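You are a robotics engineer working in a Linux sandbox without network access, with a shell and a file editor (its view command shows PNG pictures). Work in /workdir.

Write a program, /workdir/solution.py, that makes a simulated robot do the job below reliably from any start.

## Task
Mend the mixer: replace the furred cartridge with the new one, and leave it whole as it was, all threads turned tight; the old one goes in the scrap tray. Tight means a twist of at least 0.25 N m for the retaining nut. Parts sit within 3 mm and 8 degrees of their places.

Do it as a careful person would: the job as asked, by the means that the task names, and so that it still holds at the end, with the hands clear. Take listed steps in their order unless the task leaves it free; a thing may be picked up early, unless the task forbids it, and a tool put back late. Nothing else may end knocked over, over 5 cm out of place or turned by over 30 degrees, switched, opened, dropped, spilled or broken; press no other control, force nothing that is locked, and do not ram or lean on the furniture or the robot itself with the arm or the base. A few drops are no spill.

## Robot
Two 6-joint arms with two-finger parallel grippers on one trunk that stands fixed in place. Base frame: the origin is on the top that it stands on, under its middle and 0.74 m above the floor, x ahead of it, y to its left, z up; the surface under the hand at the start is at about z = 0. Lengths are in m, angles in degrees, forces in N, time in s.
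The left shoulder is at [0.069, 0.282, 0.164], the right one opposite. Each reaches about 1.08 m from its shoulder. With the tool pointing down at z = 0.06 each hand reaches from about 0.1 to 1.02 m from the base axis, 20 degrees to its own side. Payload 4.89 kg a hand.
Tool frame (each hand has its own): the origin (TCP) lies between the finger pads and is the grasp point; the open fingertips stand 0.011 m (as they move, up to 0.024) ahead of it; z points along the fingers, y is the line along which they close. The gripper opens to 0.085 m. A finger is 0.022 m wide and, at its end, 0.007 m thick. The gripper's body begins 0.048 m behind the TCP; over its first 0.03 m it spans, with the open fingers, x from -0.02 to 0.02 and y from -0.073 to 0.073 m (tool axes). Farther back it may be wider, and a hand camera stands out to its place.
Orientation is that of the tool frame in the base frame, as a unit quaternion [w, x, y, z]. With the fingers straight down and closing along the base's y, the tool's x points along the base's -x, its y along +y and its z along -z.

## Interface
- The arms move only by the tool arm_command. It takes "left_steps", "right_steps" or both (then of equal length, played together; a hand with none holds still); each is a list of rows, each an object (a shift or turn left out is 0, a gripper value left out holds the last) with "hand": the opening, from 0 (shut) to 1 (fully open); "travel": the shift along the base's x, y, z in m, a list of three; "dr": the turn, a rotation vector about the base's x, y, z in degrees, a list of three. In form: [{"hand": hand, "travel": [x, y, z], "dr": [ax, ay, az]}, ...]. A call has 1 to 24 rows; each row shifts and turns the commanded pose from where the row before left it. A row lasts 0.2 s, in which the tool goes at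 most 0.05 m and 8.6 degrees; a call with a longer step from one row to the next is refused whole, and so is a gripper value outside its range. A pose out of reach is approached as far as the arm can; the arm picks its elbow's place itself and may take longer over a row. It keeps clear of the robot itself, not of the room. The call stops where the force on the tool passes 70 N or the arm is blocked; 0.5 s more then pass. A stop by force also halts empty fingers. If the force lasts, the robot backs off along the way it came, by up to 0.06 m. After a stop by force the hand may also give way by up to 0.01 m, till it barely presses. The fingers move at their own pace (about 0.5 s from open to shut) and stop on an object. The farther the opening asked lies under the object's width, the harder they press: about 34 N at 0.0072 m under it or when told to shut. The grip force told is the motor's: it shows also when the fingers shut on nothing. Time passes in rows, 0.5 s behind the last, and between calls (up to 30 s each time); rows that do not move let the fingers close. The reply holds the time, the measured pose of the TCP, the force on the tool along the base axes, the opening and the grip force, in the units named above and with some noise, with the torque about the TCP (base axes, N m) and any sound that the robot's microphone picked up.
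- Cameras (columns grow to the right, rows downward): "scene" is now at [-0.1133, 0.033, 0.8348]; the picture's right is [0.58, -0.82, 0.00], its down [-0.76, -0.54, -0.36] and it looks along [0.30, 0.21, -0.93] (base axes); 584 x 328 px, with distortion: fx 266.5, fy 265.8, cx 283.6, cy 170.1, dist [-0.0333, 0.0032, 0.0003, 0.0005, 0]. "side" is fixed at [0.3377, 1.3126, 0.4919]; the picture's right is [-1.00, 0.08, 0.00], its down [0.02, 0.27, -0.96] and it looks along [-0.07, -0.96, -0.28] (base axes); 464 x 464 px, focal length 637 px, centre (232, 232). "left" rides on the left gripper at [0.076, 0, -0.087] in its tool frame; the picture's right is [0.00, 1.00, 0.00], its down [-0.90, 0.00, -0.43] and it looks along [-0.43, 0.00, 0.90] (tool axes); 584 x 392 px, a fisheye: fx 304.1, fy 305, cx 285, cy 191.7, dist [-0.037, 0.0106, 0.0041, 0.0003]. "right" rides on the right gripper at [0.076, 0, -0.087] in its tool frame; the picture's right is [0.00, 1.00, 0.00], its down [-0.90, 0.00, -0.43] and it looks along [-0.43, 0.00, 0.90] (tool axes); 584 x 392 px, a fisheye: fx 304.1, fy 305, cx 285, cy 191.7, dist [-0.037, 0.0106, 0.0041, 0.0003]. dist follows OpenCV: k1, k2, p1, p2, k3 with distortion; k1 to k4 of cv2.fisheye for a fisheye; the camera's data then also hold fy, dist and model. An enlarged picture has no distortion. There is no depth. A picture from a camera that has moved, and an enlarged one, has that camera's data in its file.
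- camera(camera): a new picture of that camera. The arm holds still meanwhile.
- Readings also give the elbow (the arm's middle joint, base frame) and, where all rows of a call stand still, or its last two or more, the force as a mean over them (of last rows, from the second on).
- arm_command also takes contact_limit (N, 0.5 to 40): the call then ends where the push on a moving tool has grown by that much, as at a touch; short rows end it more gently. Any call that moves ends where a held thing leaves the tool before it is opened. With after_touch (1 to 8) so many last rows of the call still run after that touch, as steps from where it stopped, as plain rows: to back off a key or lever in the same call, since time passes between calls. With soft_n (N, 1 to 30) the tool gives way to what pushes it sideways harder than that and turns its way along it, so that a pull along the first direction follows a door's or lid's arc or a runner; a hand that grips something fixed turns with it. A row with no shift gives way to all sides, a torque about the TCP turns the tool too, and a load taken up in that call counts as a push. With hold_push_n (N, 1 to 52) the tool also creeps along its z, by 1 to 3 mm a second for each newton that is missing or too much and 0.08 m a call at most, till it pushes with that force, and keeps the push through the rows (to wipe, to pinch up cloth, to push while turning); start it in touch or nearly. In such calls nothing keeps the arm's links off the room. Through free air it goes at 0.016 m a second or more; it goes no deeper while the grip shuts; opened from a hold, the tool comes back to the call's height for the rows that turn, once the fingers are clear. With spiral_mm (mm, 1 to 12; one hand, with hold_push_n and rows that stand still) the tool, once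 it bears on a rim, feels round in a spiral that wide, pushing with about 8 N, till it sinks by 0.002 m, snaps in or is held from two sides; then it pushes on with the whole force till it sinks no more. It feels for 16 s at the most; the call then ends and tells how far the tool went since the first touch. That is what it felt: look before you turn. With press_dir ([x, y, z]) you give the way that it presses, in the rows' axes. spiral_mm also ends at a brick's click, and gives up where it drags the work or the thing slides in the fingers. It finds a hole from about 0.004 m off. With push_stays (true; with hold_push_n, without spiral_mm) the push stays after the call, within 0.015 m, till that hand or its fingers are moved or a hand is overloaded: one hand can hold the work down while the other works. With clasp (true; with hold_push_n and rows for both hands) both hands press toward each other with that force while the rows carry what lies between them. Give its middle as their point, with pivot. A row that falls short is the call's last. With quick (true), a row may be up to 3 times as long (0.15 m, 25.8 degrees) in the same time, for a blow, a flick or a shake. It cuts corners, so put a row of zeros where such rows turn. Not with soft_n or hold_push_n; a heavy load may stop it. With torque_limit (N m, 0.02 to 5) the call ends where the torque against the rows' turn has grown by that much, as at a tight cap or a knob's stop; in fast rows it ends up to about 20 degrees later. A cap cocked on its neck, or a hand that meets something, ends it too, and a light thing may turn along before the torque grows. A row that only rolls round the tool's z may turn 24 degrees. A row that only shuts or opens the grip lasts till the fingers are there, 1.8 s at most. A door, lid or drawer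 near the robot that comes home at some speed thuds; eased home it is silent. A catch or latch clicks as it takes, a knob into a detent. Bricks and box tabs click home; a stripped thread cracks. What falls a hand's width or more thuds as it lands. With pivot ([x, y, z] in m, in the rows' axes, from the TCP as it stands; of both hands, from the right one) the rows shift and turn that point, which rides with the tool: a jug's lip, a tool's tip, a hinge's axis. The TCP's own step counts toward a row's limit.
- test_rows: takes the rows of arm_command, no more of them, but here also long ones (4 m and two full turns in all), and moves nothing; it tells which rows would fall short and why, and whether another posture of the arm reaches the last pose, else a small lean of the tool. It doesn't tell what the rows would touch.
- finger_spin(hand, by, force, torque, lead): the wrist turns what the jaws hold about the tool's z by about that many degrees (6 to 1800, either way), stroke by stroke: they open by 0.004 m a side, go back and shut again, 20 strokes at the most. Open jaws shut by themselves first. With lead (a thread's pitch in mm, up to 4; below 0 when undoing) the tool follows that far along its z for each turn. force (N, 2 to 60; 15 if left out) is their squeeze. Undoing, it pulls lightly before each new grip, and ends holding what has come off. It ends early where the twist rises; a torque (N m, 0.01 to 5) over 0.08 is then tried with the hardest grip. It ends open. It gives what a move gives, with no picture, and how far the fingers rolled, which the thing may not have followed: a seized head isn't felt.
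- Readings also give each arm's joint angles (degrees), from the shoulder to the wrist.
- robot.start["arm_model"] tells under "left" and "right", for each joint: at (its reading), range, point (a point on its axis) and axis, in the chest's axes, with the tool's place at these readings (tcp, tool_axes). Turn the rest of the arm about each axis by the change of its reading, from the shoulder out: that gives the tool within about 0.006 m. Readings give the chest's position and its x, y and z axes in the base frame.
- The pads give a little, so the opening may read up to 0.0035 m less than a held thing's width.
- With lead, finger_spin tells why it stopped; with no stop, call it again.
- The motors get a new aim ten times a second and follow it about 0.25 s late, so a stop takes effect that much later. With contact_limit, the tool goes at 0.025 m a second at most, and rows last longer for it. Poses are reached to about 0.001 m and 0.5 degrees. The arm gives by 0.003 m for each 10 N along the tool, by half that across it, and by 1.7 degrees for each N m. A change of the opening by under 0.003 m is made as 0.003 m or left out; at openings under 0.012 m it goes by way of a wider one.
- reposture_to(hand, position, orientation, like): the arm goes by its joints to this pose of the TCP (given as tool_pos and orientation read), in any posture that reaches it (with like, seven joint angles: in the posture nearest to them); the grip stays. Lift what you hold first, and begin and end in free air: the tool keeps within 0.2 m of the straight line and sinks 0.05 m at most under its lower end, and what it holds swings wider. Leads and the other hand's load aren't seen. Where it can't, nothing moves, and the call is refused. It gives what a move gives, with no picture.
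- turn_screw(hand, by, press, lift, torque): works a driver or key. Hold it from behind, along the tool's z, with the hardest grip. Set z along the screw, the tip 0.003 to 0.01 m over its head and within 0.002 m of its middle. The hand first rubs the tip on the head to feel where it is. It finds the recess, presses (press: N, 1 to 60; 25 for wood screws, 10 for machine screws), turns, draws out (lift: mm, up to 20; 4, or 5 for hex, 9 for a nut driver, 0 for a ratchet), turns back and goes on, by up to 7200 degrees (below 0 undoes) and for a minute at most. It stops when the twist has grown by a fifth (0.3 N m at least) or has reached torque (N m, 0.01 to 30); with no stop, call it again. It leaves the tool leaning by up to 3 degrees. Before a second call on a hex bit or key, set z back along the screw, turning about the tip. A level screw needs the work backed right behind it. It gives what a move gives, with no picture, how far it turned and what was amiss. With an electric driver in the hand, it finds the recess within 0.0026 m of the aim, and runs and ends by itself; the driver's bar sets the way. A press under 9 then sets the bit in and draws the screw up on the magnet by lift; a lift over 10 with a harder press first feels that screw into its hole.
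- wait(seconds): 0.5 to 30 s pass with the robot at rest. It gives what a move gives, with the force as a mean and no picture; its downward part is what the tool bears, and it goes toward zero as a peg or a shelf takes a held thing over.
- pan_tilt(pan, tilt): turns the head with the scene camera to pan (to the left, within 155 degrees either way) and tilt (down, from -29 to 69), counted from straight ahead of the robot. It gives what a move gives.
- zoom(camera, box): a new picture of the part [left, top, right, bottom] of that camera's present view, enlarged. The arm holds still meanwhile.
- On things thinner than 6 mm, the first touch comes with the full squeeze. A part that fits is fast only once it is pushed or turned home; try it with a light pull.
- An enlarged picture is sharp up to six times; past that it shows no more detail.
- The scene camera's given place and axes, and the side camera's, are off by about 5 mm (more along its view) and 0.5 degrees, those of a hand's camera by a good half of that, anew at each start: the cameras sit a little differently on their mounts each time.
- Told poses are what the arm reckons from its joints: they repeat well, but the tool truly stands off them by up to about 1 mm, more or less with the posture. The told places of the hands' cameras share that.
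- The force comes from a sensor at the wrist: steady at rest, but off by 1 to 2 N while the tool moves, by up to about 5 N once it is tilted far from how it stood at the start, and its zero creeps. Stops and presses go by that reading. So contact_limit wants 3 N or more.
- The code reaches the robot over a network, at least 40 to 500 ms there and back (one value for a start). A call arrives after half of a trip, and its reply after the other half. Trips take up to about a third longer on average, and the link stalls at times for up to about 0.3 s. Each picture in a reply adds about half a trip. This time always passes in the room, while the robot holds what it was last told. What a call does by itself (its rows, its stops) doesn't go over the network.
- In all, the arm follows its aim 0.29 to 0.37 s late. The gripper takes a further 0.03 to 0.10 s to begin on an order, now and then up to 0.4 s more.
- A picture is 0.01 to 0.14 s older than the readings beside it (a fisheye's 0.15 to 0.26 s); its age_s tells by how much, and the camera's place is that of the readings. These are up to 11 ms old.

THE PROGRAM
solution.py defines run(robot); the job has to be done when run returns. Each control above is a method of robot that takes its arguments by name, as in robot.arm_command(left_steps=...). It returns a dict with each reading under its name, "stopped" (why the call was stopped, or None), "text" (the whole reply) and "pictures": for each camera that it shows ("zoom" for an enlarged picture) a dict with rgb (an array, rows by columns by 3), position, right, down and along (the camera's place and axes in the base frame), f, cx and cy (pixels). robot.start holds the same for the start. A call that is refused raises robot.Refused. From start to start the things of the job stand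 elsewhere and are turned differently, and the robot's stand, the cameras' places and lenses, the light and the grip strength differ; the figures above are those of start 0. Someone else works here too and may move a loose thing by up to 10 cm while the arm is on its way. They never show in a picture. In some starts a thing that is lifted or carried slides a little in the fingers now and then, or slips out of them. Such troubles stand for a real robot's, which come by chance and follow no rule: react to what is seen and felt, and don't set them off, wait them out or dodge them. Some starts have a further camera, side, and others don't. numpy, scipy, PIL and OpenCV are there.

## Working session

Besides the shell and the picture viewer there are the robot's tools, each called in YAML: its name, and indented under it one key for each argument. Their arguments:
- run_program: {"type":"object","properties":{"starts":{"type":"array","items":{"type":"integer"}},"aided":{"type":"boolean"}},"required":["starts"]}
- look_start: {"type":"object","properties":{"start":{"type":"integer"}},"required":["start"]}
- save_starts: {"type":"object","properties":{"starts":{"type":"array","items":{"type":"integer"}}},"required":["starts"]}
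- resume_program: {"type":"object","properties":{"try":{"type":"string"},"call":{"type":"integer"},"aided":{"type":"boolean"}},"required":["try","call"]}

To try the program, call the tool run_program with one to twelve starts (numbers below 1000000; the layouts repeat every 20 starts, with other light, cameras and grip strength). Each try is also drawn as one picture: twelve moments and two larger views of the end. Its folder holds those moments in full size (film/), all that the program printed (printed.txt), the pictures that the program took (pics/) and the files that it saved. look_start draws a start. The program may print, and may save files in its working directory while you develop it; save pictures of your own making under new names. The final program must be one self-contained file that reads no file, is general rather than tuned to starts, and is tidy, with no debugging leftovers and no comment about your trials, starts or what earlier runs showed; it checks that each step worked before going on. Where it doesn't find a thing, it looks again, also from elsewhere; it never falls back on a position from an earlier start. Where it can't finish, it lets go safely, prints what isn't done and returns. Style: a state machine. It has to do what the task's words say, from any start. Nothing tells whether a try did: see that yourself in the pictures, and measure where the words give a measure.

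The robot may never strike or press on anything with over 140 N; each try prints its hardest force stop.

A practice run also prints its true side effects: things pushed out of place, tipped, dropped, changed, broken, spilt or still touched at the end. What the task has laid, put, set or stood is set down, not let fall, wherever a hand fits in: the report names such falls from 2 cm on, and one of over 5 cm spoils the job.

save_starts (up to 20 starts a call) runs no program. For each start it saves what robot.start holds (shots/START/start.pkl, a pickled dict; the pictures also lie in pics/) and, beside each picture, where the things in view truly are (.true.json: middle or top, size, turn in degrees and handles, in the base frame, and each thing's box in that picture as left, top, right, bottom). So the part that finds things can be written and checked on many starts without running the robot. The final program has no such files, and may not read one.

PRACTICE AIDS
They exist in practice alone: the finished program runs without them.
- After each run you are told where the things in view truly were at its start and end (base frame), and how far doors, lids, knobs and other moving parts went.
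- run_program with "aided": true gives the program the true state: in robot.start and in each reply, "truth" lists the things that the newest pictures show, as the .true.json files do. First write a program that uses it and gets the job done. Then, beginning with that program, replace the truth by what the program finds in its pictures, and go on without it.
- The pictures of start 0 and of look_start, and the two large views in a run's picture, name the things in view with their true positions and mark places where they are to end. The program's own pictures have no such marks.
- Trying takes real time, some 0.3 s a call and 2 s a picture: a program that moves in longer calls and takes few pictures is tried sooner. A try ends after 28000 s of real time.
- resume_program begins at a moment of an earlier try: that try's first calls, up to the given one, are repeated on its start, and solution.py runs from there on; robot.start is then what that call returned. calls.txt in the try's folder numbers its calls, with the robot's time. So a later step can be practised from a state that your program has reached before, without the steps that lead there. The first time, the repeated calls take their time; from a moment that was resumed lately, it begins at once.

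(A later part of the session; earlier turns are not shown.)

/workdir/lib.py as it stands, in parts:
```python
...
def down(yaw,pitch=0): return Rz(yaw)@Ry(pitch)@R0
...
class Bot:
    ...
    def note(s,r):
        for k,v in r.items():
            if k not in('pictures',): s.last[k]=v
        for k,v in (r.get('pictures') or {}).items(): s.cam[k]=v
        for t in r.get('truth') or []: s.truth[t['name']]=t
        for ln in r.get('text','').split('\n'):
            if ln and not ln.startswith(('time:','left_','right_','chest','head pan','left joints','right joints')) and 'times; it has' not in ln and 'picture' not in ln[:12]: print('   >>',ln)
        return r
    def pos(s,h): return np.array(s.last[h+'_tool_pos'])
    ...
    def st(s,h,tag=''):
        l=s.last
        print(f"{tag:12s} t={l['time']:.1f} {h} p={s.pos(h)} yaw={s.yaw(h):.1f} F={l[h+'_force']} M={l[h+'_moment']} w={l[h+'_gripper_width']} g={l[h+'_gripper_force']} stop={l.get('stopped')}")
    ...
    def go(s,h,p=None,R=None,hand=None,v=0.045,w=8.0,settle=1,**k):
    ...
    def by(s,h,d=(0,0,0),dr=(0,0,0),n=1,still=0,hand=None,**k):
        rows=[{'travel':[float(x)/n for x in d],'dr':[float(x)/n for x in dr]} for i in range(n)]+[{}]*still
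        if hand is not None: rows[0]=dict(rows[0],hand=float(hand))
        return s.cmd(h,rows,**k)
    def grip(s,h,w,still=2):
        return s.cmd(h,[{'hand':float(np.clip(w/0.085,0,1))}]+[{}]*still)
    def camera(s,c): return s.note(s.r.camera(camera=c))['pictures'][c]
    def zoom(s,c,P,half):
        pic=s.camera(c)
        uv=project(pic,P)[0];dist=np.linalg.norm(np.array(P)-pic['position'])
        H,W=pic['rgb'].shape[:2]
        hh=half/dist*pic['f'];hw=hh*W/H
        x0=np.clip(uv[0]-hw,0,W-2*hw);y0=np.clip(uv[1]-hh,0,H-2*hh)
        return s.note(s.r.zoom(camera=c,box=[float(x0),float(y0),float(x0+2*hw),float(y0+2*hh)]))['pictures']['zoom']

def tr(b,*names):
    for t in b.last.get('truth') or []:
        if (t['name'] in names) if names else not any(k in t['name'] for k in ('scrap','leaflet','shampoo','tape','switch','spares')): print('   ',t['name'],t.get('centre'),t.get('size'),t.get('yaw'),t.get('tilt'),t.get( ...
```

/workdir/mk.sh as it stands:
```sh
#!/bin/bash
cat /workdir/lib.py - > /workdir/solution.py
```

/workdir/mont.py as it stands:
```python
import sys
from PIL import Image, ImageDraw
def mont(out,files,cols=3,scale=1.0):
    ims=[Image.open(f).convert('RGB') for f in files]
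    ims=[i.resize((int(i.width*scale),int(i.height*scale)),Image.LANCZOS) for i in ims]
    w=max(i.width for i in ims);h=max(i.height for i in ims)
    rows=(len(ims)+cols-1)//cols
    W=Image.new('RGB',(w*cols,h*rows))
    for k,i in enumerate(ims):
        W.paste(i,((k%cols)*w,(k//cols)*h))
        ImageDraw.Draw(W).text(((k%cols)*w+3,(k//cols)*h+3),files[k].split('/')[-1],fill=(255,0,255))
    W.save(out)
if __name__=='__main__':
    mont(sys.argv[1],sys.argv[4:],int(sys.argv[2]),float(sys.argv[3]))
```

```bash
cd /workdir; sed -i "s/if ln and not/if ln and ln!='taken' and not/" lib.py; head -4 runs/006_start6/printed.txt; python3 mont.py v/a.png 4 0.8 $(ls runs/006_start6/pics/*zoom*.png | tail -3); tail -3 runs/006_start6/calls.txt
./mk.sh <<'EOF'
def run(robot):
    b=Bot(robot);h='right'
    A=np.array([0.244,-0.0143]);psi=-32
    b.go(h,[0.44,0.1,0.23],down(0))
    b.go(h,[0.44,0.1,0.04],down(0));b.st(h,'low')
    r=b.by(h,[0,0,-0.03],n=15,contact_limit=4);b.st(h,'set')
    b.grip(h,0.066);b.st(h,'open')
    b.go(h,[0.44,0.1,0.1],down(0));b.zoom(h,[0.44,0.1,0.02],0.05);tr(b,'dome cover')
    b.go(h,[0.44,0.1,0.23],down(0))
    b.go(h,[*A,0.2],down(psi),hand=0.8)
    b.zoom(h,[*A,0.14],0.04)
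    b.zoom('side',[*A,0.14],0.04)
    b.go(h,[*A,0.143],down(psi),v=0.02);b.st(h,'at')
    b.grip(h,0);b.st(h,'grip')
    for i in range(10):
        r=b.by(h,dr=[0,0,1 if i<6 else 5],still=2);b.st(h,'turn')
    b.camera(h);tr(b)
    r=b.note(robot.finger_spin(hand=h,by=-360,force=30,lead=-1.5));b.st(h,'spin')
    b.camera(h);tr(b)
EOF
```

```text
low          t=34.5 right p=[0.4402 0.0005 0.0404] yaw=-0.3 F=[0.1, 0.2, -1.3] M=[-0.02, 0.0, 0.0] w=0.048 g=37.5 stop=None
   >> stopped in row 10 (right hand): the force on the tool changed by as much as was asked; the commanded pose now lies on the row's line, as far along as the tool got
set          t=37.0 right p=[0.4402 0.0005 0.0256] yaw=-0.3 F=[0.5, -0.4, 0.9] M=[0.04, 0.06, 0.02] w=0.048 g=37.8 stop=stopped in row 10 (right hand): the force on the tool changed by as much as was asked; the commanded pose now lies on the row's line, as far along as the tool got
open         t=38.5 right p=[0.4402 0.0005 0.0256] yaw=-0.3 F=[0.2, -0.5, 0.7] M=[0.08, 0.02, 0.01] w=0.066 g=0.0 stop=None
50 58.9 s zoom
51 59.0 s camera
52 59.2 s zoom
```

View /workdir/v/a.png

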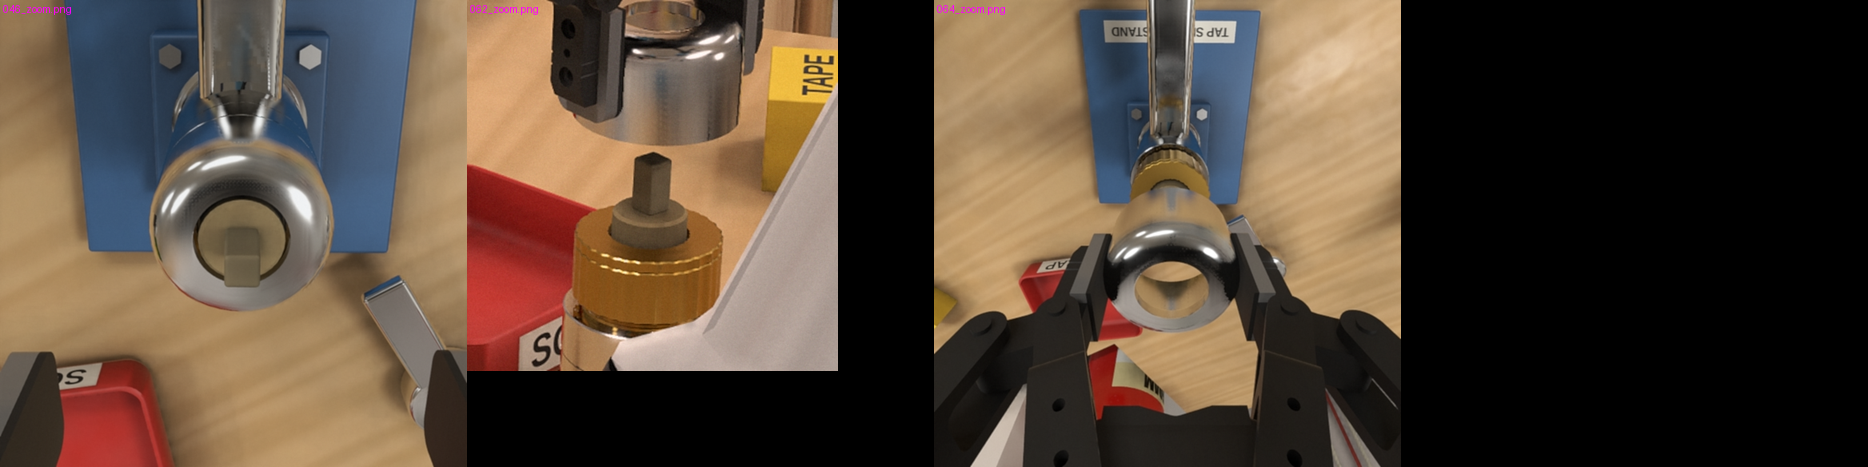

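resume_program:
  try: "runs/006_start6"
  call: 52
  aided: true

```text
start 6: the program ran to its end; ended at 113 s after 28 calls; force stops 0; side effects: none; picture: runs/007_start6/film.png
truly, at the start (base frame, m): guest room mixer middle [0.224, -0.001, 0.064], turned -122.0 degrees; new cartridge middle [0.256, 0.309, 0.038], turned -72.0 degrees; dome cover middle [0.244, -0.014, 0.131], turned -122.0 degrees; tap lever middle [0.216, 0.004, 0.167], turned -122.0 degrees; scrap top [0.363, -0.214, 0.004], turned -113.0 degrees; plant bay light switch middle [0.46, -0.505, 0.344], turned to 18.0 degrees (shut 0.0, open 18.0); mixer leaflet middle [0.492, 0.42, 0.133], turned -93.0 degrees; scrap tray middle [0.363, -0.214, 0.015], turned -113.0 degrees
truly, at the end (base frame, m): guest room mixer middle [0.224, -0.002, 0.064], turned -123.0 degrees; new cartridge middle [0.256, 0.309, 0.038], turned -72.0 degrees; retaining nut middle [0.244, -0.015, 0.132], turned -96.0 degrees; dome cover middle [0.439, 0.1, 0.016], turned -90.0 degrees; tap lever middle [0.407, 0.001, 0.016], turned -91.0 degrees; furred cartridge middle [0.243, -0.014, 0.133], turned -123.0 degrees; scrap top [0.363, -0.214, 0.004], turned -113.0 degrees; scrap tray middle [0.363, -0.214, 0.015], turned -113.0 degrees; spares tray middle [0.257, 0.309, 0.006], turned -72.0 degrees; mixer leaflet middle [0.492, 0.42, 0.133], turned -93.0 degrees; shampoo miniature middle [0.0, -0.31, 0.009], turned -91.0 degrees; tape carton middle [0.26, -0.41, 0.021], turned -79.0 degrees
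truly, parts that move: plant bay light switch turns from 0 (shut) to 18 (open) degrees: 18 at the start, 18 to 18 on the way, 18 at the end
urn         t=77.2 right p=[ 0.2439 -0.0146  0.1434] yaw=-31.2 F=[1.3, 2.0, 0.0] M=[-0.6, 0.4, -0.24] w=0.0468 g=37.8 stop=None
turn         t=78.5 right p=[ 0.2439 -0.0146  0.1433] yaw=-30.4 F=[-1.2, -2.2, 4.5] M=[-0.4, 0.52, -0.21] w=0.0468 g=37.8 stop=None
turn         t=79.7 right p=[ 0.2439 -0.0146  0.1433] yaw=-29.1 F=[-3.6, -4.6, 6.6] M=[0.33, -0.06, -0.14] w=0.0468 g=37.7 stop=None
turn         t=81.0 right p=[ 0.2439 -0.0146  0.1432] yaw=-28.2 F=[-1.2, -1.9, 3.3] M=[-0.2, 0.35, -0.17] w=0.0468 g=38.2 stop=None
turn         t=82.3 right p=[ 0.2439 -0.0146  0.1432] yaw=-27.1 F=[-1.4, -2.2, 4.1] M=[-0.32, 0.41, -0.16] w=0.0468 g=37.7 stop=None
turn         t=83.6 right p=[ 0.2439 -0.0146  0.1431] yaw=-26.2 F=[-2.6, -3.7, 3.1] M=[0.59, -0.21, -0.09] w=0.0468 g=37.7 stop=None
turn         t=84.9 right p=[ 0.2439 -0.0146  0.1431] yaw=-20.7 F=[-2.6, -4.5, 3.8] M=[0.57, -0.01, -0.05] w=0.0468 g=37.7 stop=None
turn         t=86.2 right p=[ 0.2438 -0.0147  0.1431] yaw=-15.9 F=[1.5, 1.5, -0.4] M=[0.38, -0.16, 0.07] w=0.0468 g=37.5 stop=None
turn         t=87.5 right p=[ 0.2438 -0.0147  0.1431] yaw=-11.0 F=[2.9, 3.6, -0.2] M=[-0.23, 0.02, 0.06] w=0.0468 g=37.7 stop=None
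turn         t=88.8 right p=[ 0.2438 -0.0147  0.1431] yaw=-6.1 F=[0.6, 1.6, -0.1] M=[-0.73, 0.07, 0.0] w=0.0468 g=37.4 stop=None
    guest room mixer [0.224, -0.002, 0.064] [0.15, 0.188, 0.127] -123.0 0 [0.0, 0.127]
    new cartridge [0.256, 0.309, 0.038] [0.035, 0.037, 0.068] -72.0 0 [0.004, 0.072]
    retaining nut [0.244, -0.015, 0.13] [0.047, 0.047, 0.022] -97.0 0 [0.119, 0.141]
    dome cover [0.439, 0.1, 0.016] [0.052, 0.052, 0.032] -90.0 0 [0.0, 0.033]
    tap lever [0.407, 0.001, 0.016] [0.048, 0.116, 0.032] -91.0 0 [0.0, 0.032]
    furred cartridge [0.243, -0.014, 0.133] [0.035, 0.037, 0.068] -122.0 0 [0.099, 0.167]
   >> fingers rolled: -360.0
   >> strokes: 3
spin         t=113.3 right p=[ 0.2435 -0.015   0.1449] yaw=174.0 F=[0.3, -0.2, -0.3] M=[0.06, 0.06, 0.0] w=0.0701 g=0.1 stop=None
    guest room mixer [0.224, -0.002, 0.064] [0.15, 0.188, 0.127] -123.0 0 [0.0, 0.127]
    new cartridge [0.256, 0.309, 0.038] [0.035, 0.037, 0.068] -72.0 0 [0.004, 0.072]
    retaining nut [0.244, -0.015, 0.132] [0.047, 0.047, 0.022] -96.0 0 [0.121, 0.143]
    dome cover [0.439, 0.1, 0.016] [0.052, 0.052, 0.032] -90.0 0 [0.0, 0.033]
    tap lever [0.407, 0.001, 0.016] [0.048, 0.116, 0.032] -91.0 0 [0.0, 0.032]
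    furred cartridge [0.243, -0.014, 0.133] [0.035, 0.037, 0.068] -123.0 0 [0.099, 0.167]
```

```bash
cd /workdir; head -6 runs/007_start6/printed.txt;  tail -1 runs/007_start6/calls.txt
./mk.sh <<'EOF'
def run(robot):
    b=Bot(robot);h='right'
    A=np.array([0.244,-0.0143]);psi=-32
    for i in range(6):
        r=b.note(robot.finger_spin(hand=h,by=-360,force=30,lead=-1.5));b.st(h,'spin')
        print(b.last['right_joint angles'])
        b.camera(h);tr(b,'retaining nut')
        if b.last[h+'_gripper_force']>5:break
    b.zoom('side',[*A,0.14],0.04)
EOF
```

```text
low          t=63.2 right p=[0.4398 0.1001 0.0393] yaw=0.5 F=[0.3, -0.2, -0.2] M=[0.01, 0.05, 0.02] w=0.052 g=37.2 stop=None
   >> stopped in row 8 (right hand): the force on the tool changed by as much as was asked; the commanded pose now lies on the row's line, as far along as the tool got
set          t=65.5 right p=[0.4402 0.1003 0.028 ] yaw=0.5 F=[0.6, -0.4, 0.8] M=[0.08, 0.08, 0.01] w=0.052 g=37.4 stop=stopped in row 8 (right hand): the force on the tool changed by as much as was asked; the commanded pose now lies on the row's line, as far along as the tool got
open         t=67.0 right p=[0.4402 0.1003 0.028 ] yaw=0.5 F=[0.5, -0.4, 0.4] M=[0.06, 0.09, 0.02] w=0.066 g=0.0 stop=None
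    dome cover [0.439, 0.1, 0.016] [0.052, 0.052, 0.032] -90.0 0 [0.0, 0.033]
at           t=74.4 right p=[ 0.2441 -0.0142  0.1434] yaw=-31.8 F=[0.5, -0.4, 0.1] M=[0.05, 0.05, 0.03] w=0.0691 g=0.1 stop=None
80 113.4 s camera
```

resume_program:
  try: "runs/007_start6"
  call: 80
  aided: true

```text
start 6: the program ran to its end; ended at 375 s after 14 calls; force stops 0; side effects: none; picture: runs/008_start6/film.png
truly, at the start (base frame, m): guest room mixer middle [0.224, -0.001, 0.064], turned -122.0 degrees; new cartridge middle [0.256, 0.309, 0.038], turned -72.0 degrees; dome cover middle [0.244, -0.014, 0.131], turned -122.0 degrees; tap lever middle [0.216, 0.004, 0.167], turned -122.0 degrees; scrap top [0.363, -0.214, 0.004], turned -113.0 degrees; plant bay light switch middle [0.46, -0.505, 0.344], turned to 18.0 degrees (shut 0.0, open 18.0); mixer leaflet middle [0.492, 0.42, 0.133], turned -93.0 degrees; scrap tray middle [0.363, -0.214, 0.015], turned -113.0 degrees
truly, at the end (base frame, m): guest room mixer middle [0.223, -0.005, 0.064], turned -121.0 degrees; new cartridge middle [0.256, 0.309, 0.038], turned -72.0 degrees; retaining nut middle [0.244, -0.017, 0.134], turned 8.0 degrees; dome cover middle [0.439, 0.1, 0.016], turned -90.0 degrees; tap lever middle [0.407, 0.001, 0.016], turned -91.0 degrees; furred cartridge middle [0.243, -0.017, 0.133], turned -121.0 degrees; scrap top [0.363, -0.214, 0.004], turned -113.0 degrees; scrap tray middle [0.363, -0.214, 0.015], turned -113.0 degrees; mixer leaflet middle [0.492, 0.42, 0.133], turned -93.0 degrees; spares tray middle [0.257, 0.309, 0.006], turned -72.0 degrees; shampoo miniature middle [0.0, -0.31, 0.009], turned -91.0 degrees; tape carton middle [0.26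, -0.41, 0.021], turned -79.0 degrees
truly, parts that move: plant bay light switch turns from 0 (shut) to 18 (open) degrees: 18 at the start, 18 to 18 on the way, 18 at the end
   >> fingers rolled: -360.0
   >> strokes: 3
spin         t=147.0 right p=[ 0.2433 -0.0152  0.1466] yaw=173.9 F=[-0.2, -0.2, -0.7] M=[0.04, -0.06, 0.01] w=0.0701 g=0.1 stop=None
[47.9, -1.8, 0.0, 122.4, 120.4, 89.7, -126.0]
    retaining nut [0.244, -0.015, 0.133] [0.047, 0.047, 0.022] -96.0 0 [0.122, 0.144]
   >> fingers rolled: -360.0
   >> strokes: 3
spin         t=181.6 right p=[ 0.2434 -0.0153  0.1483] yaw=173.5 F=[0.2, -0.2, -0.2] M=[0.03, 0.03, 0.0] w=0.0701 g=0.1 stop=None
[48.2, -1.7, 0.0, 122.1, 120.0, 90.2, -125.3]
    retaining nut [0.244, -0.015, 0.134] [0.047, 0.047, 0.022] -96.0 0 [0.123, 0.145]
   >> fingers rolled: -360.0
   >> strokes: 4
spin         t=224.2 right p=[ 0.2436 -0.0157  0.15  ] yaw=174.0 F=[0.0, -0.1, -0.1] M=[0.02, 0.0, 0.0] w=0.0701 g=0.1 stop=None
[48.1, -2.2, 0.0, 122.3, 120.3, 90.2, -125.9]
    retaining nut [0.244, -0.016, 0.134] [0.047, 0.047, 0.022] -95.0 0 [0.123, 0.145]
   >> fingers rolled: -360.0
   >> strokes: 4
spin         t=267.2 right p=[ 0.2438 -0.0162  0.1521] yaw=173.3 F=[-0.5, -0.4, 0.2] M=[0.08, -0.08, 0.01] w=0.0703 g=0.1 stop=None
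[47.8, -2.5, 0.0, 122.3, 120.0, 89.8, -125.5]
    retaining nut [0.243, -0.016, 0.134] [0.047, 0.047, 0.022] -94.0 0 [0.123, 0.145]
   >> fingers rolled: -360.0
   >> strokes: 4
spin         t=309.8 right p=[ 0.2425 -0.0169  0.154 ] yaw=175.1 F=[0.3, -0.3, -0.2] M=[0.05, 0.02, 0.01] w=0.0703 g=0.0 stop=None
[48.1, -2.5, 0.0, 121.9, 119.2, 90.2, -126.9]
    retaining nut [0.244, -0.017, 0.134] [0.047, 0.047, 0.022] -93.0 0 [0.123, 0.145]
   >> fingers rolled: -314.0
   >> strokes: 6
spin         t=374.7 right p=[ 0.2432 -0.0176  0.1563] yaw=14.0 F=[0.4, 0.1, 0.1] M=[-0.01, 0.04, 0.02] w=0.0696 g=0.1 stop=None
[48.0, -2.6, 0.0, 121.5, 118.4, 90.2, 34.0]
    retaining nut [0.244, -0.017, 0.134] [0.047, 0.047, 0.022] 8.0 0 [0.123, 0.145]
```

```bash
cd /workdir
./mk.sh <<'EOF'
def run(robot):
    b=Bot(robot);h='right'
    A=np.array([0.2439,-0.0146]);psi=-32
    b.by(h,dr=[0,0,-264],n=12,still=1);b.st(h,'back')
    for s in range(3):
        b.grip(h,0);b.st(h,'grip')
        for i in range(4):
            b.by(h,dr=[0,0,72],n=3,still=2);b.st(h,'turn')
        b.by(h,[0,0,0.002],still=2);b.st(h,'pull')
        b.camera(h);tr(b,'retaining nut','guest room mixer')
        if b.last[h+'_force'][2]>-3:break
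        b.by(h,[0,0,-0.001],still=1)
        b.grip(h,0.06)
        b.by(h,dr=[0,0,-288],n=12,still=1);b.st(h,'back')
    for i in range(4):
        b.by(h,[0,0,0.003],still=2);b.st(h,'pull')
    b.zoom('side',[*A,0.14],0.04)
    b.by(h,[0,0,0.06],n=6,still=2);b.st(h,'up')
    b.zoom('side',[*A,0.14],0.04);tr(b)
    b.zoom(h,b.pos(h),0.04)
EOF
```

```text
(no output)
```

resume_program:
  try: "runs/007_start6"
  call: 80
  aided: true

```text
start 6: the program ran to its end; ended at 166 s after 39 calls; force stops 0; side effects: mx nut is still touched; picture: runs/009_start6/film.png
truly, at the start (base frame, m): guest room mixer middle [0.224, -0.001, 0.064], turned -122.0 degrees; new cartridge middle [0.256, 0.309, 0.038], turned -72.0 degrees; dome cover middle [0.244, -0.014, 0.131], turned -122.0 degrees; tap lever middle [0.216, 0.004, 0.167], turned -122.0 degrees; scrap top [0.363, -0.214, 0.004], turned -113.0 degrees; plant bay light switch middle [0.46, -0.505, 0.344], turned to 18.0 degrees (shut 0.0, open 18.0); mixer leaflet middle [0.492, 0.42, 0.133], turned -93.0 degrees; scrap tray middle [0.363, -0.214, 0.015], turned -113.0 degrees
truly, at the end (base frame, m): guest room mixer middle [0.224, -0.002, 0.064], turned -123.0 degrees; new cartridge middle [0.256, 0.309, 0.038], turned -72.0 degrees; thrust ring middle [0.244, -0.015, 0.133], turned -122.0 degrees; retaining nut middle [0.244, -0.015, 0.208], turned 48.0 degrees; dome cover middle [0.439, 0.1, 0.016], turned -90.0 degrees; tap lever middle [0.407, 0.001, 0.016], turned -91.0 degrees; furred cartridge middle [0.243, -0.015, 0.133], turned -123.0 degrees; scrap top [0.363, -0.214, 0.004], turned -113.0 degrees; scrap tray middle [0.363, -0.214, 0.015], turned -113.0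 degrees; mixer leaflet middle [0.492, 0.42, 0.133], turned -93.0 degrees; spares tray middle [0.257, 0.309, 0.006], turned -72.0 degrees; shampoo miniature middle [0.0, -0.31, 0.009], turned -91.0 degrees; tape carton middle [0.26, -0.41, 0.021], turned -79.0 degrees
truly, parts that move: plant bay light switch turns from 0 (shut) to 18 (open) degrees: 18 at the start, 18 to 18 on the way, 18 at the end
[0.224, -0.002, 0.064] [0.15, 0.188, 0.127] -123.0 0 [0.0, 0.127]
    retaining nut [0.244, -0.015, 0.134] [0.047, 0.047, 0.022] 120.0 0 [0.123, 0.145]
back         t=148.0 right p=[ 0.2435 -0.015   0.1467] yaw=-90.2 F=[0.1, -0.1, -0.6] M=[0.04, 0.02, 0.01] w=0.0595 g=0.1 stop=None
grip         t=149.5 right p=[ 0.2437 -0.015   0.1469] yaw=-90.2 F=[0.4, 0.0, -0.4] M=[0.03, 0.04, 0.0] w=0.0475 g=37.7 stop=None
turn         t=151.2 right p=[ 0.2436 -0.0151  0.1472] yaw=-17.9 F=[0.7, -0.2, 0.5] M=[-0.01, 0.09, 0.05] w=0.0475 g=37.4 stop=None
turn         t=152.9 right p=[ 0.2439 -0.015   0.1475] yaw=54.3 F=[-0.2, 0.0, 2.8] M=[0.01, 0.02, -0.01] w=0.0475 g=37.3 stop=None
turn         t=154.6 right p=[ 0.2438 -0.0149  0.1475] yaw=126.3 F=[0.4, -0.3, 2.2] M=[0.0, 0.13, 0.02] w=0.0475 g=38.0 stop=None
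turn         t=156.3 right p=[ 0.2441 -0.0148  0.1475] yaw=-161.7 F=[-0.3, -0.9, 2.6] M=[-0.03, 0.06, -0.01] w=0.0475 g=37.5 stop=None
pull         t=157.6 right p=[ 0.244  -0.0149  0.1484] yaw=-162.1 F=[0.4, -0.7, -1.3] M=[0.07, 0.06, 0.0] w=0.0475 g=37.4 stop=None
    guest room mixer [0.224, -0.002, 0.064] [0.15, 0.188, 0.127] -123.0 0 [0.0, 0.127]
    retaining nut [0.244, -0.015, 0.135] [0.047, 0.047, 0.022] 48.0 0 [0.124, 0.146]
pull         t=159.0 right p=[ 0.2439 -0.015   0.1518] yaw=-162.1 F=[0.0, -0.1, -1.2] M=[0.03, 0.0, 0.0] w=0.0475 g=37.2 stop=None
pull         t=160.3 right p=[ 0.2439 -0.0151  0.1547] yaw=-162.1 F=[0.4, -0.3, -1.6] M=[0.05, 0.06, -0.01] w=0.0475 g=37.7 stop=None
pull         t=161.6 right p=[ 0.244  -0.0149  0.158 ] yaw=-162.1 F=[0.3, -0.6, -1.4] M=[0.09, 0.04, -0.01] w=0.0475 g=37.1 stop=None
pull         t=162.9 right p=[ 0.2438 -0.015   0.1609] yaw=-162.1 F=[0.5, -0.4, -1.0] M=[0.06, 0.08, 0.01] w=0.0475 g=37.7 stop=None
up           t=165.4 right p=[ 0.2437 -0.015   0.2209] yaw=-162.1 F=[0.2, -0.2, -1.5] M=[0.05, 0.03, -0.01] w=0.0475 g=38.0 stop=None
    guest room mixer [0.224, -0.002, 0.064] [0.15, 0.188, 0.127] -123.0 0 [0.0, 0.127]
    new cartridge [0.256, 0.309, 0.038] [0.035, 0.037, 0.068] -72.0 0 [0.004, 0.072]
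    thrust ring [0.244, -0.015, 0.133] [0.033, 0.033, 0.008] -122.0 0 [0.129, 0.137]
    retaining nut [0.244, -0.015, 0.208] [0.047, 0.047, 0.022] 48.0 0 [0.197, 0.219]
    dome cover [0.439, 0.1, 0.016] [0.052, 0.052, 0.032] -90.0 0 [0.0, 0.033]
    tap lever [0.407, 0.001, 0.016] [0.048, 0.116, 0.032] -91.0 0 [0.0, 0.032]
    furred cartridge [0.243, -0.015, 0.133] [0.035, 0.037, 0.068] -123.0 0 [0.099, 0.167]
```

```bash
cd /workdir; d=$(ls -d runs/* | tail -1); cat $d/printed.txt; tail -1 $d/calls.txt; python3 mont.py v/a.png 4 0.8 $(ls $d/pics/*zoom*.png | tail -3)
```

```text
back         t=116.7 right p=[ 0.2437 -0.0151  0.1444] yaw=-90.1 F=[0.6, 0.0, 0.1] M=[0.01, 0.09, 0.02] w=0.0701 g=0.0 stop=None
grip         t=118.4 right p=[ 0.2438 -0.0151  0.1447] yaw=-90.0 F=[-1.0, -1.4, 3.2] M=[-0.06, 0.41, 0.03] w=0.0473 g=37.7 stop=None
turn         t=120.1 right p=[ 0.2438 -0.015   0.145 ] yaw=-17.9 F=[-0.4, -1.0, 2.5] M=[-0.12, 0.15, 0.03] w=0.0473 g=37.5 stop=None
turn         t=121.8 right p=[ 0.2437 -0.015   0.1453] yaw=54.0 F=[-0.6, 0.8, -0.1] M=[-0.23, -0.31, 0.01] w=0.0473 g=37.7 stop=None
turn         t=123.5 right p=[ 0.2435 -0.0148  0.1457] yaw=126.0 F=[-1.1, -1.7, 4.8] M=[-0.02, 0.21, 0.02] w=0.0473 g=38.0 stop=None
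turn         t=125.2 right p=[ 0.2436 -0.0149  0.146 ] yaw=-161.9 F=[-0.1, -1.4, 2.9] M=[0.05, 0.1, -0.03] w=0.0473 g=37.0 stop=None
pull         t=126.5 right p=[ 0.2436 -0.0149  0.146 ] yaw=-162.1 F=[0.7, -0.5, -3.4] M=[0.11, 0.06, 0.06] w=0.0473 g=37.4 stop=None
    guest room mixer [0.224, -0.002, 0.064] [0.15, 0.188, 0.127] -123.0 0 [0.0, 0.127]
    retaining nut [0.244, -0.015, 0.133] [0.047, 0.047, 0.022] -168.0 0 [0.122, 0.144]
back         t=132.5 right p=[ 0.2436 -0.0151  0.1456] yaw=-90.0 F=[0.3, -0.3, -0.4] M=[0.07, 0.05, -0.01] w=0.0604 g=0.1 stop=None
grip         t=133.9 right p=[ 0.2437 -0.0151  0.1457] yaw=-90.1 F=[0.5, -0.1, -0.4] M=[0.02, 0.07, -0.01] w=0.0475 g=37.8 stop=None
turn         t=135.6 right p=[ 0.2438 -0.0149  0.146 ] yaw=-17.9 F=[0.5, 0.1, 0.2] M=[-0.01, 0.08, 0.0] w=0.0475 g=37.4 stop=None
turn         t=137.3 right p=[ 0.2439 -0.015   0.1461] yaw=53.9 F=[0.1, -0.2, 0.0] M=[0.07, 0.04, 0.0] w=0.0475 g=37.7 stop=None
turn         t=139.0 right p=[ 0.2437 -0.0151  0.1464] yaw=126.1 F=[-0.9, -1.0, 2.3] M=[0.0, 0.02, -0.06] w=0.0475 g=37.9 stop=None
turn         t=140.7 right p=[ 0.2435 -0.0152  0.1467] yaw=-161.8 F=[-0.8, -1.6, 2.4] M=[-0.04, 0.03, -0.06] w=0.0475 g=37.8 stop=None
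pull         t=142.0 right p=[ 0.2435 -0.0152  0.1468] yaw=-162.1 F=[0.1, 0.0, -3.5] M=[0.01, 0.0, 0.03] w=0.0475 g=37.5 stop=None
    guest room mixer [0.224, -0.002, 0.064] [0.15, 0.188, 0.127] -123.0 0 [0.0, 0.127]
    retaining nut [0.244, -0.015, 0.134] [0.047, 0.047, 0.022] 120.0 0 [0.123, 0.145]
back         t=148.0 right p=[ 0.2435 -0.015   0.1467] yaw=-90.2 F=[0.1, -0.1, -0.6] M=[0.04, 0.02, 0.01] w=0.0595 g=0.1 stop=None
grip         t=149.5 right p=[ 0.2437 -0.015   0.1469] yaw=-90.2 F=[0.4, 0.0, -0.4] M=[0.03, 0.04, 0.0] w=0.0475 g=37.7 stop=None
turn         t=151.2 right p=[ 0.2436 -0.0151  0.1472] yaw=-17.9 F=[0.7, -0.2, 0.5] M=[-0.01, 0.09, 0.05] w=0.0475 g=37.4 stop=None
turn         t=152.9 right p=[ 0.2439 -0.015   0.1475] yaw=54.3 F=[-0.2, 0.0, 2.8] M=[0.01, 0.02, -0.01] w=0.0475 g=37.3 stop=None
turn         t=154.6 right p=[ 0.2438 -0.0149  0.1475] yaw=126.3 F=[0.4, -0.3, 2.2] M=[0.0, 0.13, 0.02] w=0.0475 g=38.0 stop=None
turn         t=156.3 right p=[ 0.2441 -0.0148  0.1475] yaw=-161.7 F=[-0.3, -0.9, 2.6] M=[-0.03, 0.06, -0.01] w=0.0475 g=37.5 stop=None
pull         t=157.6 right p=[ 0.244  -0.0149  0.1484] yaw=-162.1 F=[0.4, -0.7, -1.3] M=[0.07, 0.06, 0.0] w=0.0475 g=37.4 stop=None
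    guest room mixer [0.224, -0.002, 0.064] [0.15, 0.188, 0.127] -123.0 0 [0.0, 0.127]
    retaining nut [0.244, -0.015, 0.135] [0.047, 0.047, 0.022] 48.0 0 [0.124, 0.146]
pull         t=159.0 right p=[ 0.2439 -0.015   0.1518] yaw=-162.1 F=[0.0, -0.1, -1.2] M=[0.03, 0.0, 0.0] w=0.0475 g=37.2 stop=None
pull         t=160.3 right p=[ 0.2439 -0.0151  0.1547] yaw=-162.1 F=[0.4, -0.3, -1.6] M=[0.05, 0.06, -0.01] w=0.0475 g=37.7 stop=None
pull         t=161.6 right p=[ 0.244  -0.0149  0.158 ] yaw=-162.1 F=[0.3, -0.6, -1.4] M=[0.09, 0.04, -0.01] w=0.0475 g=37.1 stop=None
pull         t=162.9 right p=[ 0.2438 -0.015   0.1609] yaw=-162.1 F=[0.5, -0.4, -1.0] M=[0.06, 0.08, 0.01] w=0.0475 g=37.7 stop=None
up           t=165.4 right p=[ 0.2437 -0.015   0.2209] yaw=-162.1 F=[0.2, -0.2, -1.5] M=[0.05, 0.03, -0.01] w=0.0475 g=38.0 stop=None
    guest room mixer [0.224, -0.002, 0.064] [0.15, 0.188, 0.127] -123.0 0 [0.0, 0.127]
    new cartridge [0.256, 0.309, 0.038] [0.035, 0.037, 0.068] -72.0 0 [0.004, 0.072]
    thrust ring [0.244, -0.015, 0.133] [0.033, 0.033, 0.008] -122.0 0 [0.129, 0.137]
    retaining nut [0.244, -0.015, 0.208] [0.047, 0.047, 0.022] 48.0 0 [0.197, 0.219]
    dome cover [0.439, 0.1, 0.016] [0.052, 0.052, 0.032] -90.0 0 [0.0, 0.033]
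    tap lever [0.407, 0.001, 0.016] [0.048, 0.116, 0.032] -91.0 0 [0.0, 0.032]
    furred cartridge [0.243, -0.015, 0.133] [0.035, 0.037, 0.068] -123.0 0 [0.099, 0.167]
119 165.9 s zoom
```

View /workdir/v/a.png

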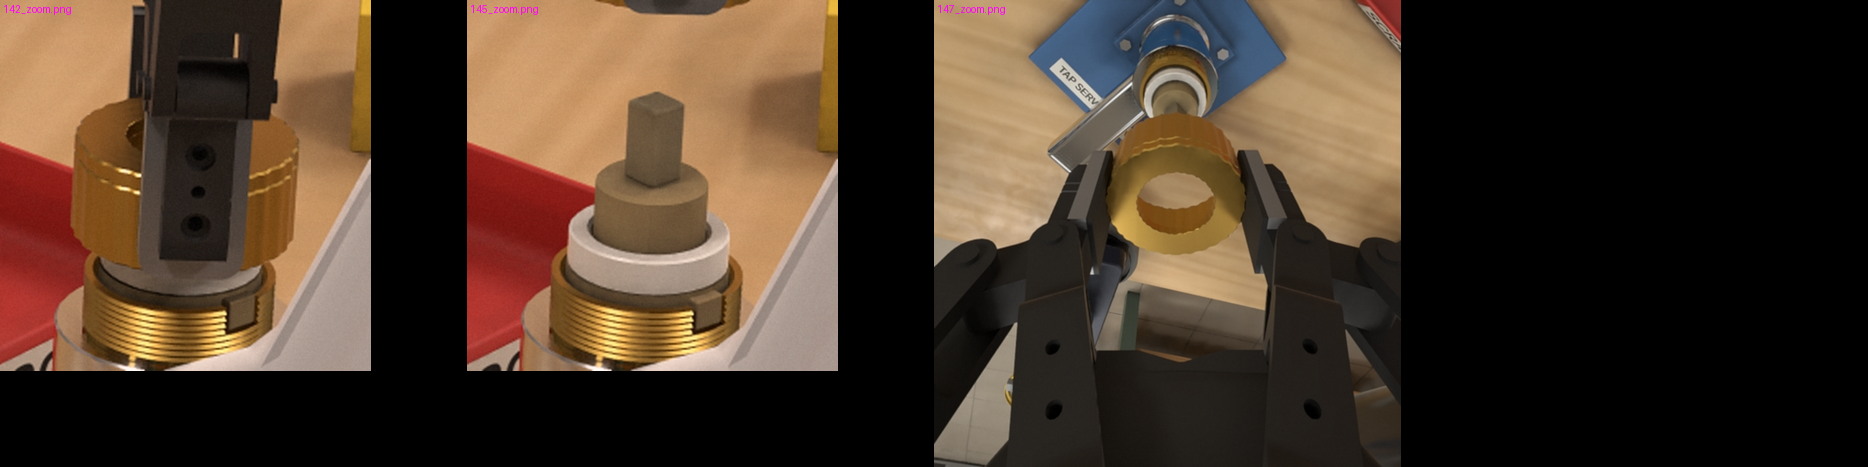

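```bash
cd /workdir
./mk.sh <<'EOF'
def run(robot):
    b=Bot(robot);h='right'
    A=np.array([0.2438,-0.0149]);psi=-32
    b.by(h,dr=[0,0,-198],n=9,still=1);b.st(h,'back')
    b.go(h,[0.36,0.1,0.22],down(0))
    b.go(h,[0.36,0.1,0.035],down(0));b.st(h,'low')
    r=b.by(h,[0,0,-0.02],n=10,contact_limit=4);b.st(h,'set')
    b.grip(h,0.06);b.st(h,'open')
    b.go(h,[0.36,0.1,0.22],down(0))
    b.go(h,[*A,0.2],down(psi),hand=0.55)
    b.go(h,[*A,0.153],down(psi),v=0.02);b.st(h,'at')
    b.zoom(h,[*A,0.14],0.04)
    b.grip(h,0.029);b.st(h,'grip')
    b.by(h,[0,0,0.002],still=2);b.st(h,'pull')
    b.by(h,[0,0,0.06],n=6,still=2);b.st(h,'up')
    b.zoom(h,b.pos(h)-[0,0,0.02],0.04);tr(b,'thrust ring')
    b.go(h,[0.36,0.18,0.22],down(0))
    b.go(h,[0.36,0.18,0.035],down(0));b.st(h,'low')
    r=b.by(h,[0,0,-0.02],n=10,contact_limit=4);b.st(h,'set')
    b.grip(h,0.045);b.st(h,'open')
    b.go(h,[0.36,0.18,0.22],down(0))
    b.go(h,[*A,0.2],down(psi),hand=0.45)
    b.go(h,[*A,0.156],down(psi),v=0.02);b.st(h,'at')
    b.grip(h,0);b.st(h,'grip')
    for i in range(8):
        b.by(h,[0,0,0.002],still=1);b.st(h,'pull')
    b.by(h,[0,0,0.07],n=7,still=2);b.st(h,'up')
    b.zoom('side',[*A,0.15],0.06);tr(b)
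    b.zoom(h,b.pos(h)-[0,0,0.02],0.04)
EOF
```

```text
(no output)
```

resume_program:
  try: "runs/009_start6"
  call: 119
  aided: true

```text
start 6: the program ran to its end; ended at 213 s after 36 calls; force stops 0; side effects: mx worn is still touched; picture: runs/010_start6/film.png
truly, at the start (base frame, m): guest room mixer middle [0.224, -0.001, 0.064], turned -122.0 degrees; new cartridge middle [0.256, 0.309, 0.038], turned -72.0 degrees; dome cover middle [0.244, -0.014, 0.131], turned -122.0 degrees; tap lever middle [0.216, 0.004, 0.167], turned -122.0 degrees; scrap top [0.363, -0.214, 0.004], turned -113.0 degrees; plant bay light switch middle [0.46, -0.505, 0.344], turned to 18.0 degrees (shut 0.0, open 18.0); mixer leaflet middle [0.492, 0.42, 0.133], turned -93.0 degrees; scrap tray middle [0.363, -0.214, 0.015], turned -113.0 degrees
truly, at the end (base frame, m): guest room mixer middle [0.224, -0.002, 0.064], turned -123.0 degrees; new cartridge middle [0.256, 0.309, 0.038], turned -72.0 degrees; thrust ring middle [0.36, 0.18, 0.004], turned -90.0 degrees; retaining nut middle [0.36, 0.1, 0.011], turned -150.0 degrees; dome cover middle [0.439, 0.1, 0.016], turned -90.0 degrees; tap lever middle [0.407, 0.001, 0.016], turned -91.0 degrees; furred cartridge middle [0.243, -0.014, 0.219], turned -123.0 degrees; scrap top [0.363, -0.214, 0.004], turned -113.0 degrees; scrap tray middle [0.363, -0.214, 0.015], turned -113.0 degrees; mixer leaflet middle [0.492, 0.42, 0.133], turned -93.0 degrees; spares tray middle [0.257, 0.309, 0.006], turned -72.0 degrees; shampoo miniature middle [0.0, -0.31, 0.009], turned -91.0 degrees
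truly, parts that move: plant bay light switch turns from 0 (shut) to 18 (open) degrees: 18 at the start, 18 to 18 on the way, 18 at the end
nded pose now lies on the row's line, as far along as the tool got
set          t=192.7 right p=[0.3607 0.18   0.0245] yaw=0.0 F=[0.1, -0.4, 0.6] M=[0.04, -0.02, 0.0] w=0.0331 g=21.7 stop=stopped in row 8 (right hand): the force on the tool changed by as much as was asked; the commanded pose now lies on the row's line, as far along as the tool got
open         t=194.2 right p=[0.3607 0.18   0.0245] yaw=0.0 F=[0.0, -0.2, 0.0] M=[0.03, -0.02, 0.01] w=0.0456 g=0.0 stop=None
at           t=199.7 right p=[ 0.2438 -0.0144  0.1564] yaw=-31.6 F=[-0.1, -0.4, -0.1] M=[0.06, -0.01, 0.01] w=0.0384 g=0.1 stop=None
grip         t=201.2 right p=[ 0.2437 -0.0146  0.1565] yaw=-31.6 F=[-0.3, -1.3, 0.9] M=[0.0, 0.07, 0.0] w=0.024 g=38.4 stop=None
pull         t=202.3 right p=[ 0.2438 -0.0148  0.1583] yaw=-31.6 F=[0.3, -0.3, -0.6] M=[0.01, 0.1, 0.01] w=0.024 g=37.5 stop=None
pull         t=203.4 right p=[ 0.2437 -0.0145  0.1602] yaw=-31.6 F=[0.7, -0.4, -0.7] M=[0.01, 0.11, 0.01] w=0.024 g=37.4 stop=None
pull         t=204.5 right p=[ 0.2436 -0.0148  0.1621] yaw=-31.6 F=[0.3, -0.4, -0.8] M=[0.04, 0.06, 0.02] w=0.024 g=37.8 stop=None
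pull         t=205.6 right p=[ 0.244  -0.0145  0.164 ] yaw=-31.6 F=[0.4, 0.0, -0.6] M=[0.01, 0.06, 0.0] w=0.024 g=37.8 stop=None
pull         t=206.7 right p=[ 0.2439 -0.0145  0.166 ] yaw=-31.6 F=[0.4, -0.2, -0.8] M=[0.05, 0.07, -0.01] w=0.024 g=37.6 stop=None
pull         t=207.8 right p=[ 0.2437 -0.0147  0.1678] yaw=-31.6 F=[-0.1, -0.2, -0.8] M=[0.05, -0.02, 0.0] w=0.024 g=37.9 stop=None
pull         t=208.9 right p=[ 0.2438 -0.0146  0.1703] yaw=-31.6 F=[-0.1, 0.0, -0.5] M=[0.01, -0.01, -0.01] w=0.024 g=38.0 stop=None
pull         t=210.0 right p=[ 0.2437 -0.0148  0.1718] yaw=-31.6 F=[-0.4, 0.0, -0.6] M=[0.0, -0.06, -0.01] w=0.024 g=37.9 stop=None
up           t=212.5 right p=[ 0.2438 -0.0145  0.2426] yaw=-31.6 F=[0.0, -0.1, -0.8] M=[0.02, -0.01, -0.03] w=0.024 g=38.0 stop=None
    guest room mixer [0.224, -0.002, 0.064] [0.15, 0.188, 0.127] -123.0 0 [0.0, 0.127]
    new cartridge [0.256, 0.309, 0.038] [0.035, 0.037, 0.068] -72.0 0 [0.004, 0.072]
    thrust ring [0.36, 0.18, 0.004] [0.033, 0.033, 0.008] -90.0 0 [0.0, 0.008]
    retaining nut [0.36, 0.1, 0.011] [0.047, 0.047, 0.022] -150.0 0 [0.0, 0.022]
    dome cover [0.439, 0.1, 0.016] [0.052, 0.052, 0.032] -90.0 0 [0.0, 0.033]
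    tap lever [0.407, 0.001, 0.016] [0.048, 0.116, 0.032] -91.0 0 [0.0, 0.032]
    furred cartridge [0.243, -0.014, 0.219] [0.035, 0.037, 0.068] -123.0 0 [0.185, 0.253]
```

```bash
cd /workdir; d=$(ls -d runs/* | tail -1); cut -c1-150 $d/printed.txt | head -22; tail -1 $d/calls.txt; python3 mont.py v/a.png 4 0.8 $(ls $d/pics/*zoom*.png | tail -4)
```

```text
back         t=168.7 right p=[ 0.2434 -0.0145  0.2212] yaw=0.0 F=[0.2, -0.2, -1.0] M=[0.04, 0.02, 0.0] w=0.0475 g=37.3 stop=None
low          t=172.3 right p=[0.3602 0.0999 0.0347] yaw=0.1 F=[0.3, 0.0, -0.8] M=[0.01, 0.05, 0.01] w=0.0475 g=37.6 stop=None
   >> stopped in row 7 (right hand): the force on the tool changed by as much as was asked; the commanded pose now lies on the row's line, as far alon
set          t=174.3 right p=[0.3601 0.0997 0.0239] yaw=0.1 F=[0.1, -0.1, 0.5] M=[0.01, 0.05, 0.0] w=0.0475 g=38.2 stop=stopped in row 7 (right hand):
open         t=175.8 right p=[0.3601 0.0997 0.0238] yaw=0.1 F=[0.2, -0.2, -0.2] M=[0.05, 0.02, 0.0] w=0.0607 g=0.0 stop=None
at           t=180.9 right p=[ 0.2444 -0.0147  0.1534] yaw=-32.0 F=[0.4, -0.5, -0.2] M=[0.06, 0.05, 0.02] w=0.0468 g=0.1 stop=None
grip         t=182.6 right p=[ 0.2444 -0.0146  0.1536] yaw=-32.0 F=[0.4, 0.0, 0.0] M=[0.01, 0.05, 0.02] w=0.0331 g=22.4 stop=None
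pull         t=183.9 right p=[ 0.2444 -0.0146  0.1554] yaw=-32.0 F=[0.2, -0.4, -0.6] M=[0.07, 0.03, 0.0] w=0.0331 g=21.9 stop=None
up           t=186.3 right p=[ 0.2445 -0.0148  0.2153] yaw=-32.0 F=[0.6, -0.3, -0.7] M=[0.04, 0.08, -0.01] w=0.0331 g=22.3 stop=None
    thrust ring [0.244, -0.015, 0.195] [0.033, 0.033, 0.008] -122.0 0 [0.191, 0.199]
low          t=190.6 right p=[0.3605 0.1796 0.035 ] yaw=0.0 F=[0.3, -0.4, 0.1] M=[0.08, 0.04, 0.02] w=0.0331 g=22.2 stop=None
   >> stopped in row 8 (right hand): the force on the tool changed by as much as was asked; the commanded pose now lies on the row's line, as far alon
set          t=192.7 right p=[0.3607 0.18   0.0245] yaw=0.0 F=[0.1, -0.4, 0.6] M=[0.04, -0.02, 0.0] w=0.0331 g=21.7 stop=stopped in row 8 (right hand)
open         t=194.2 right p=[0.3607 0.18   0.0245] yaw=0.0 F=[0.0, -0.2, 0.0] M=[0.03, -0.02, 0.01] w=0.0456 g=0.0 stop=None
at           t=199.7 right p=[ 0.2438 -0.0144  0.1564] yaw=-31.6 F=[-0.1, -0.4, -0.1] M=[0.06, -0.01, 0.01] w=0.0384 g=0.1 stop=None
grip         t=201.2 right p=[ 0.2437 -0.0146  0.1565] yaw=-31.6 F=[-0.3, -1.3, 0.9] M=[0.0, 0.07, 0.0] w=0.024 g=38.4 stop=None
pull         t=202.3 right p=[ 0.2438 -0.0148  0.1583] yaw=-31.6 F=[0.3, -0.3, -0.6] M=[0.01, 0.1, 0.01] w=0.024 g=37.5 stop=None
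pull         t=203.4 right p=[ 0.2437 -0.0145  0.1602] yaw=-31.6 F=[0.7, -0.4, -0.7] M=[0.01, 0.11, 0.01] w=0.024 g=37.4 stop=None
pull         t=204.5 right p=[ 0.2436 -0.0148  0.1621] yaw=-31.6 F=[0.3, -0.4, -0.8] M=[0.04, 0.06, 0.02] w=0.024 g=37.8 stop=None
pull         t=205.6 right p=[ 0.244  -0.0145  0.164 ] yaw=-31.6 F=[0.4, 0.0, -0.6] M=[0.01, 0.06, 0.0] w=0.024 g=37.8 stop=None
pull         t=206.7 right p=[ 0.2439 -0.0145  0.166 ] yaw=-31.6 F=[0.4, -0.2, -0.8] M=[0.05, 0.07, -0.01] w=0.024 g=37.6 stop=None
pull         t=207.8 right p=[ 0.2437 -0.0147  0.1678] yaw=-31.6 F=[-0.1, -0.2, -0.8] M=[0.05, -0.02, 0.0] w=0.024 g=37.9 stop=None
155 213.0 s zoom
```

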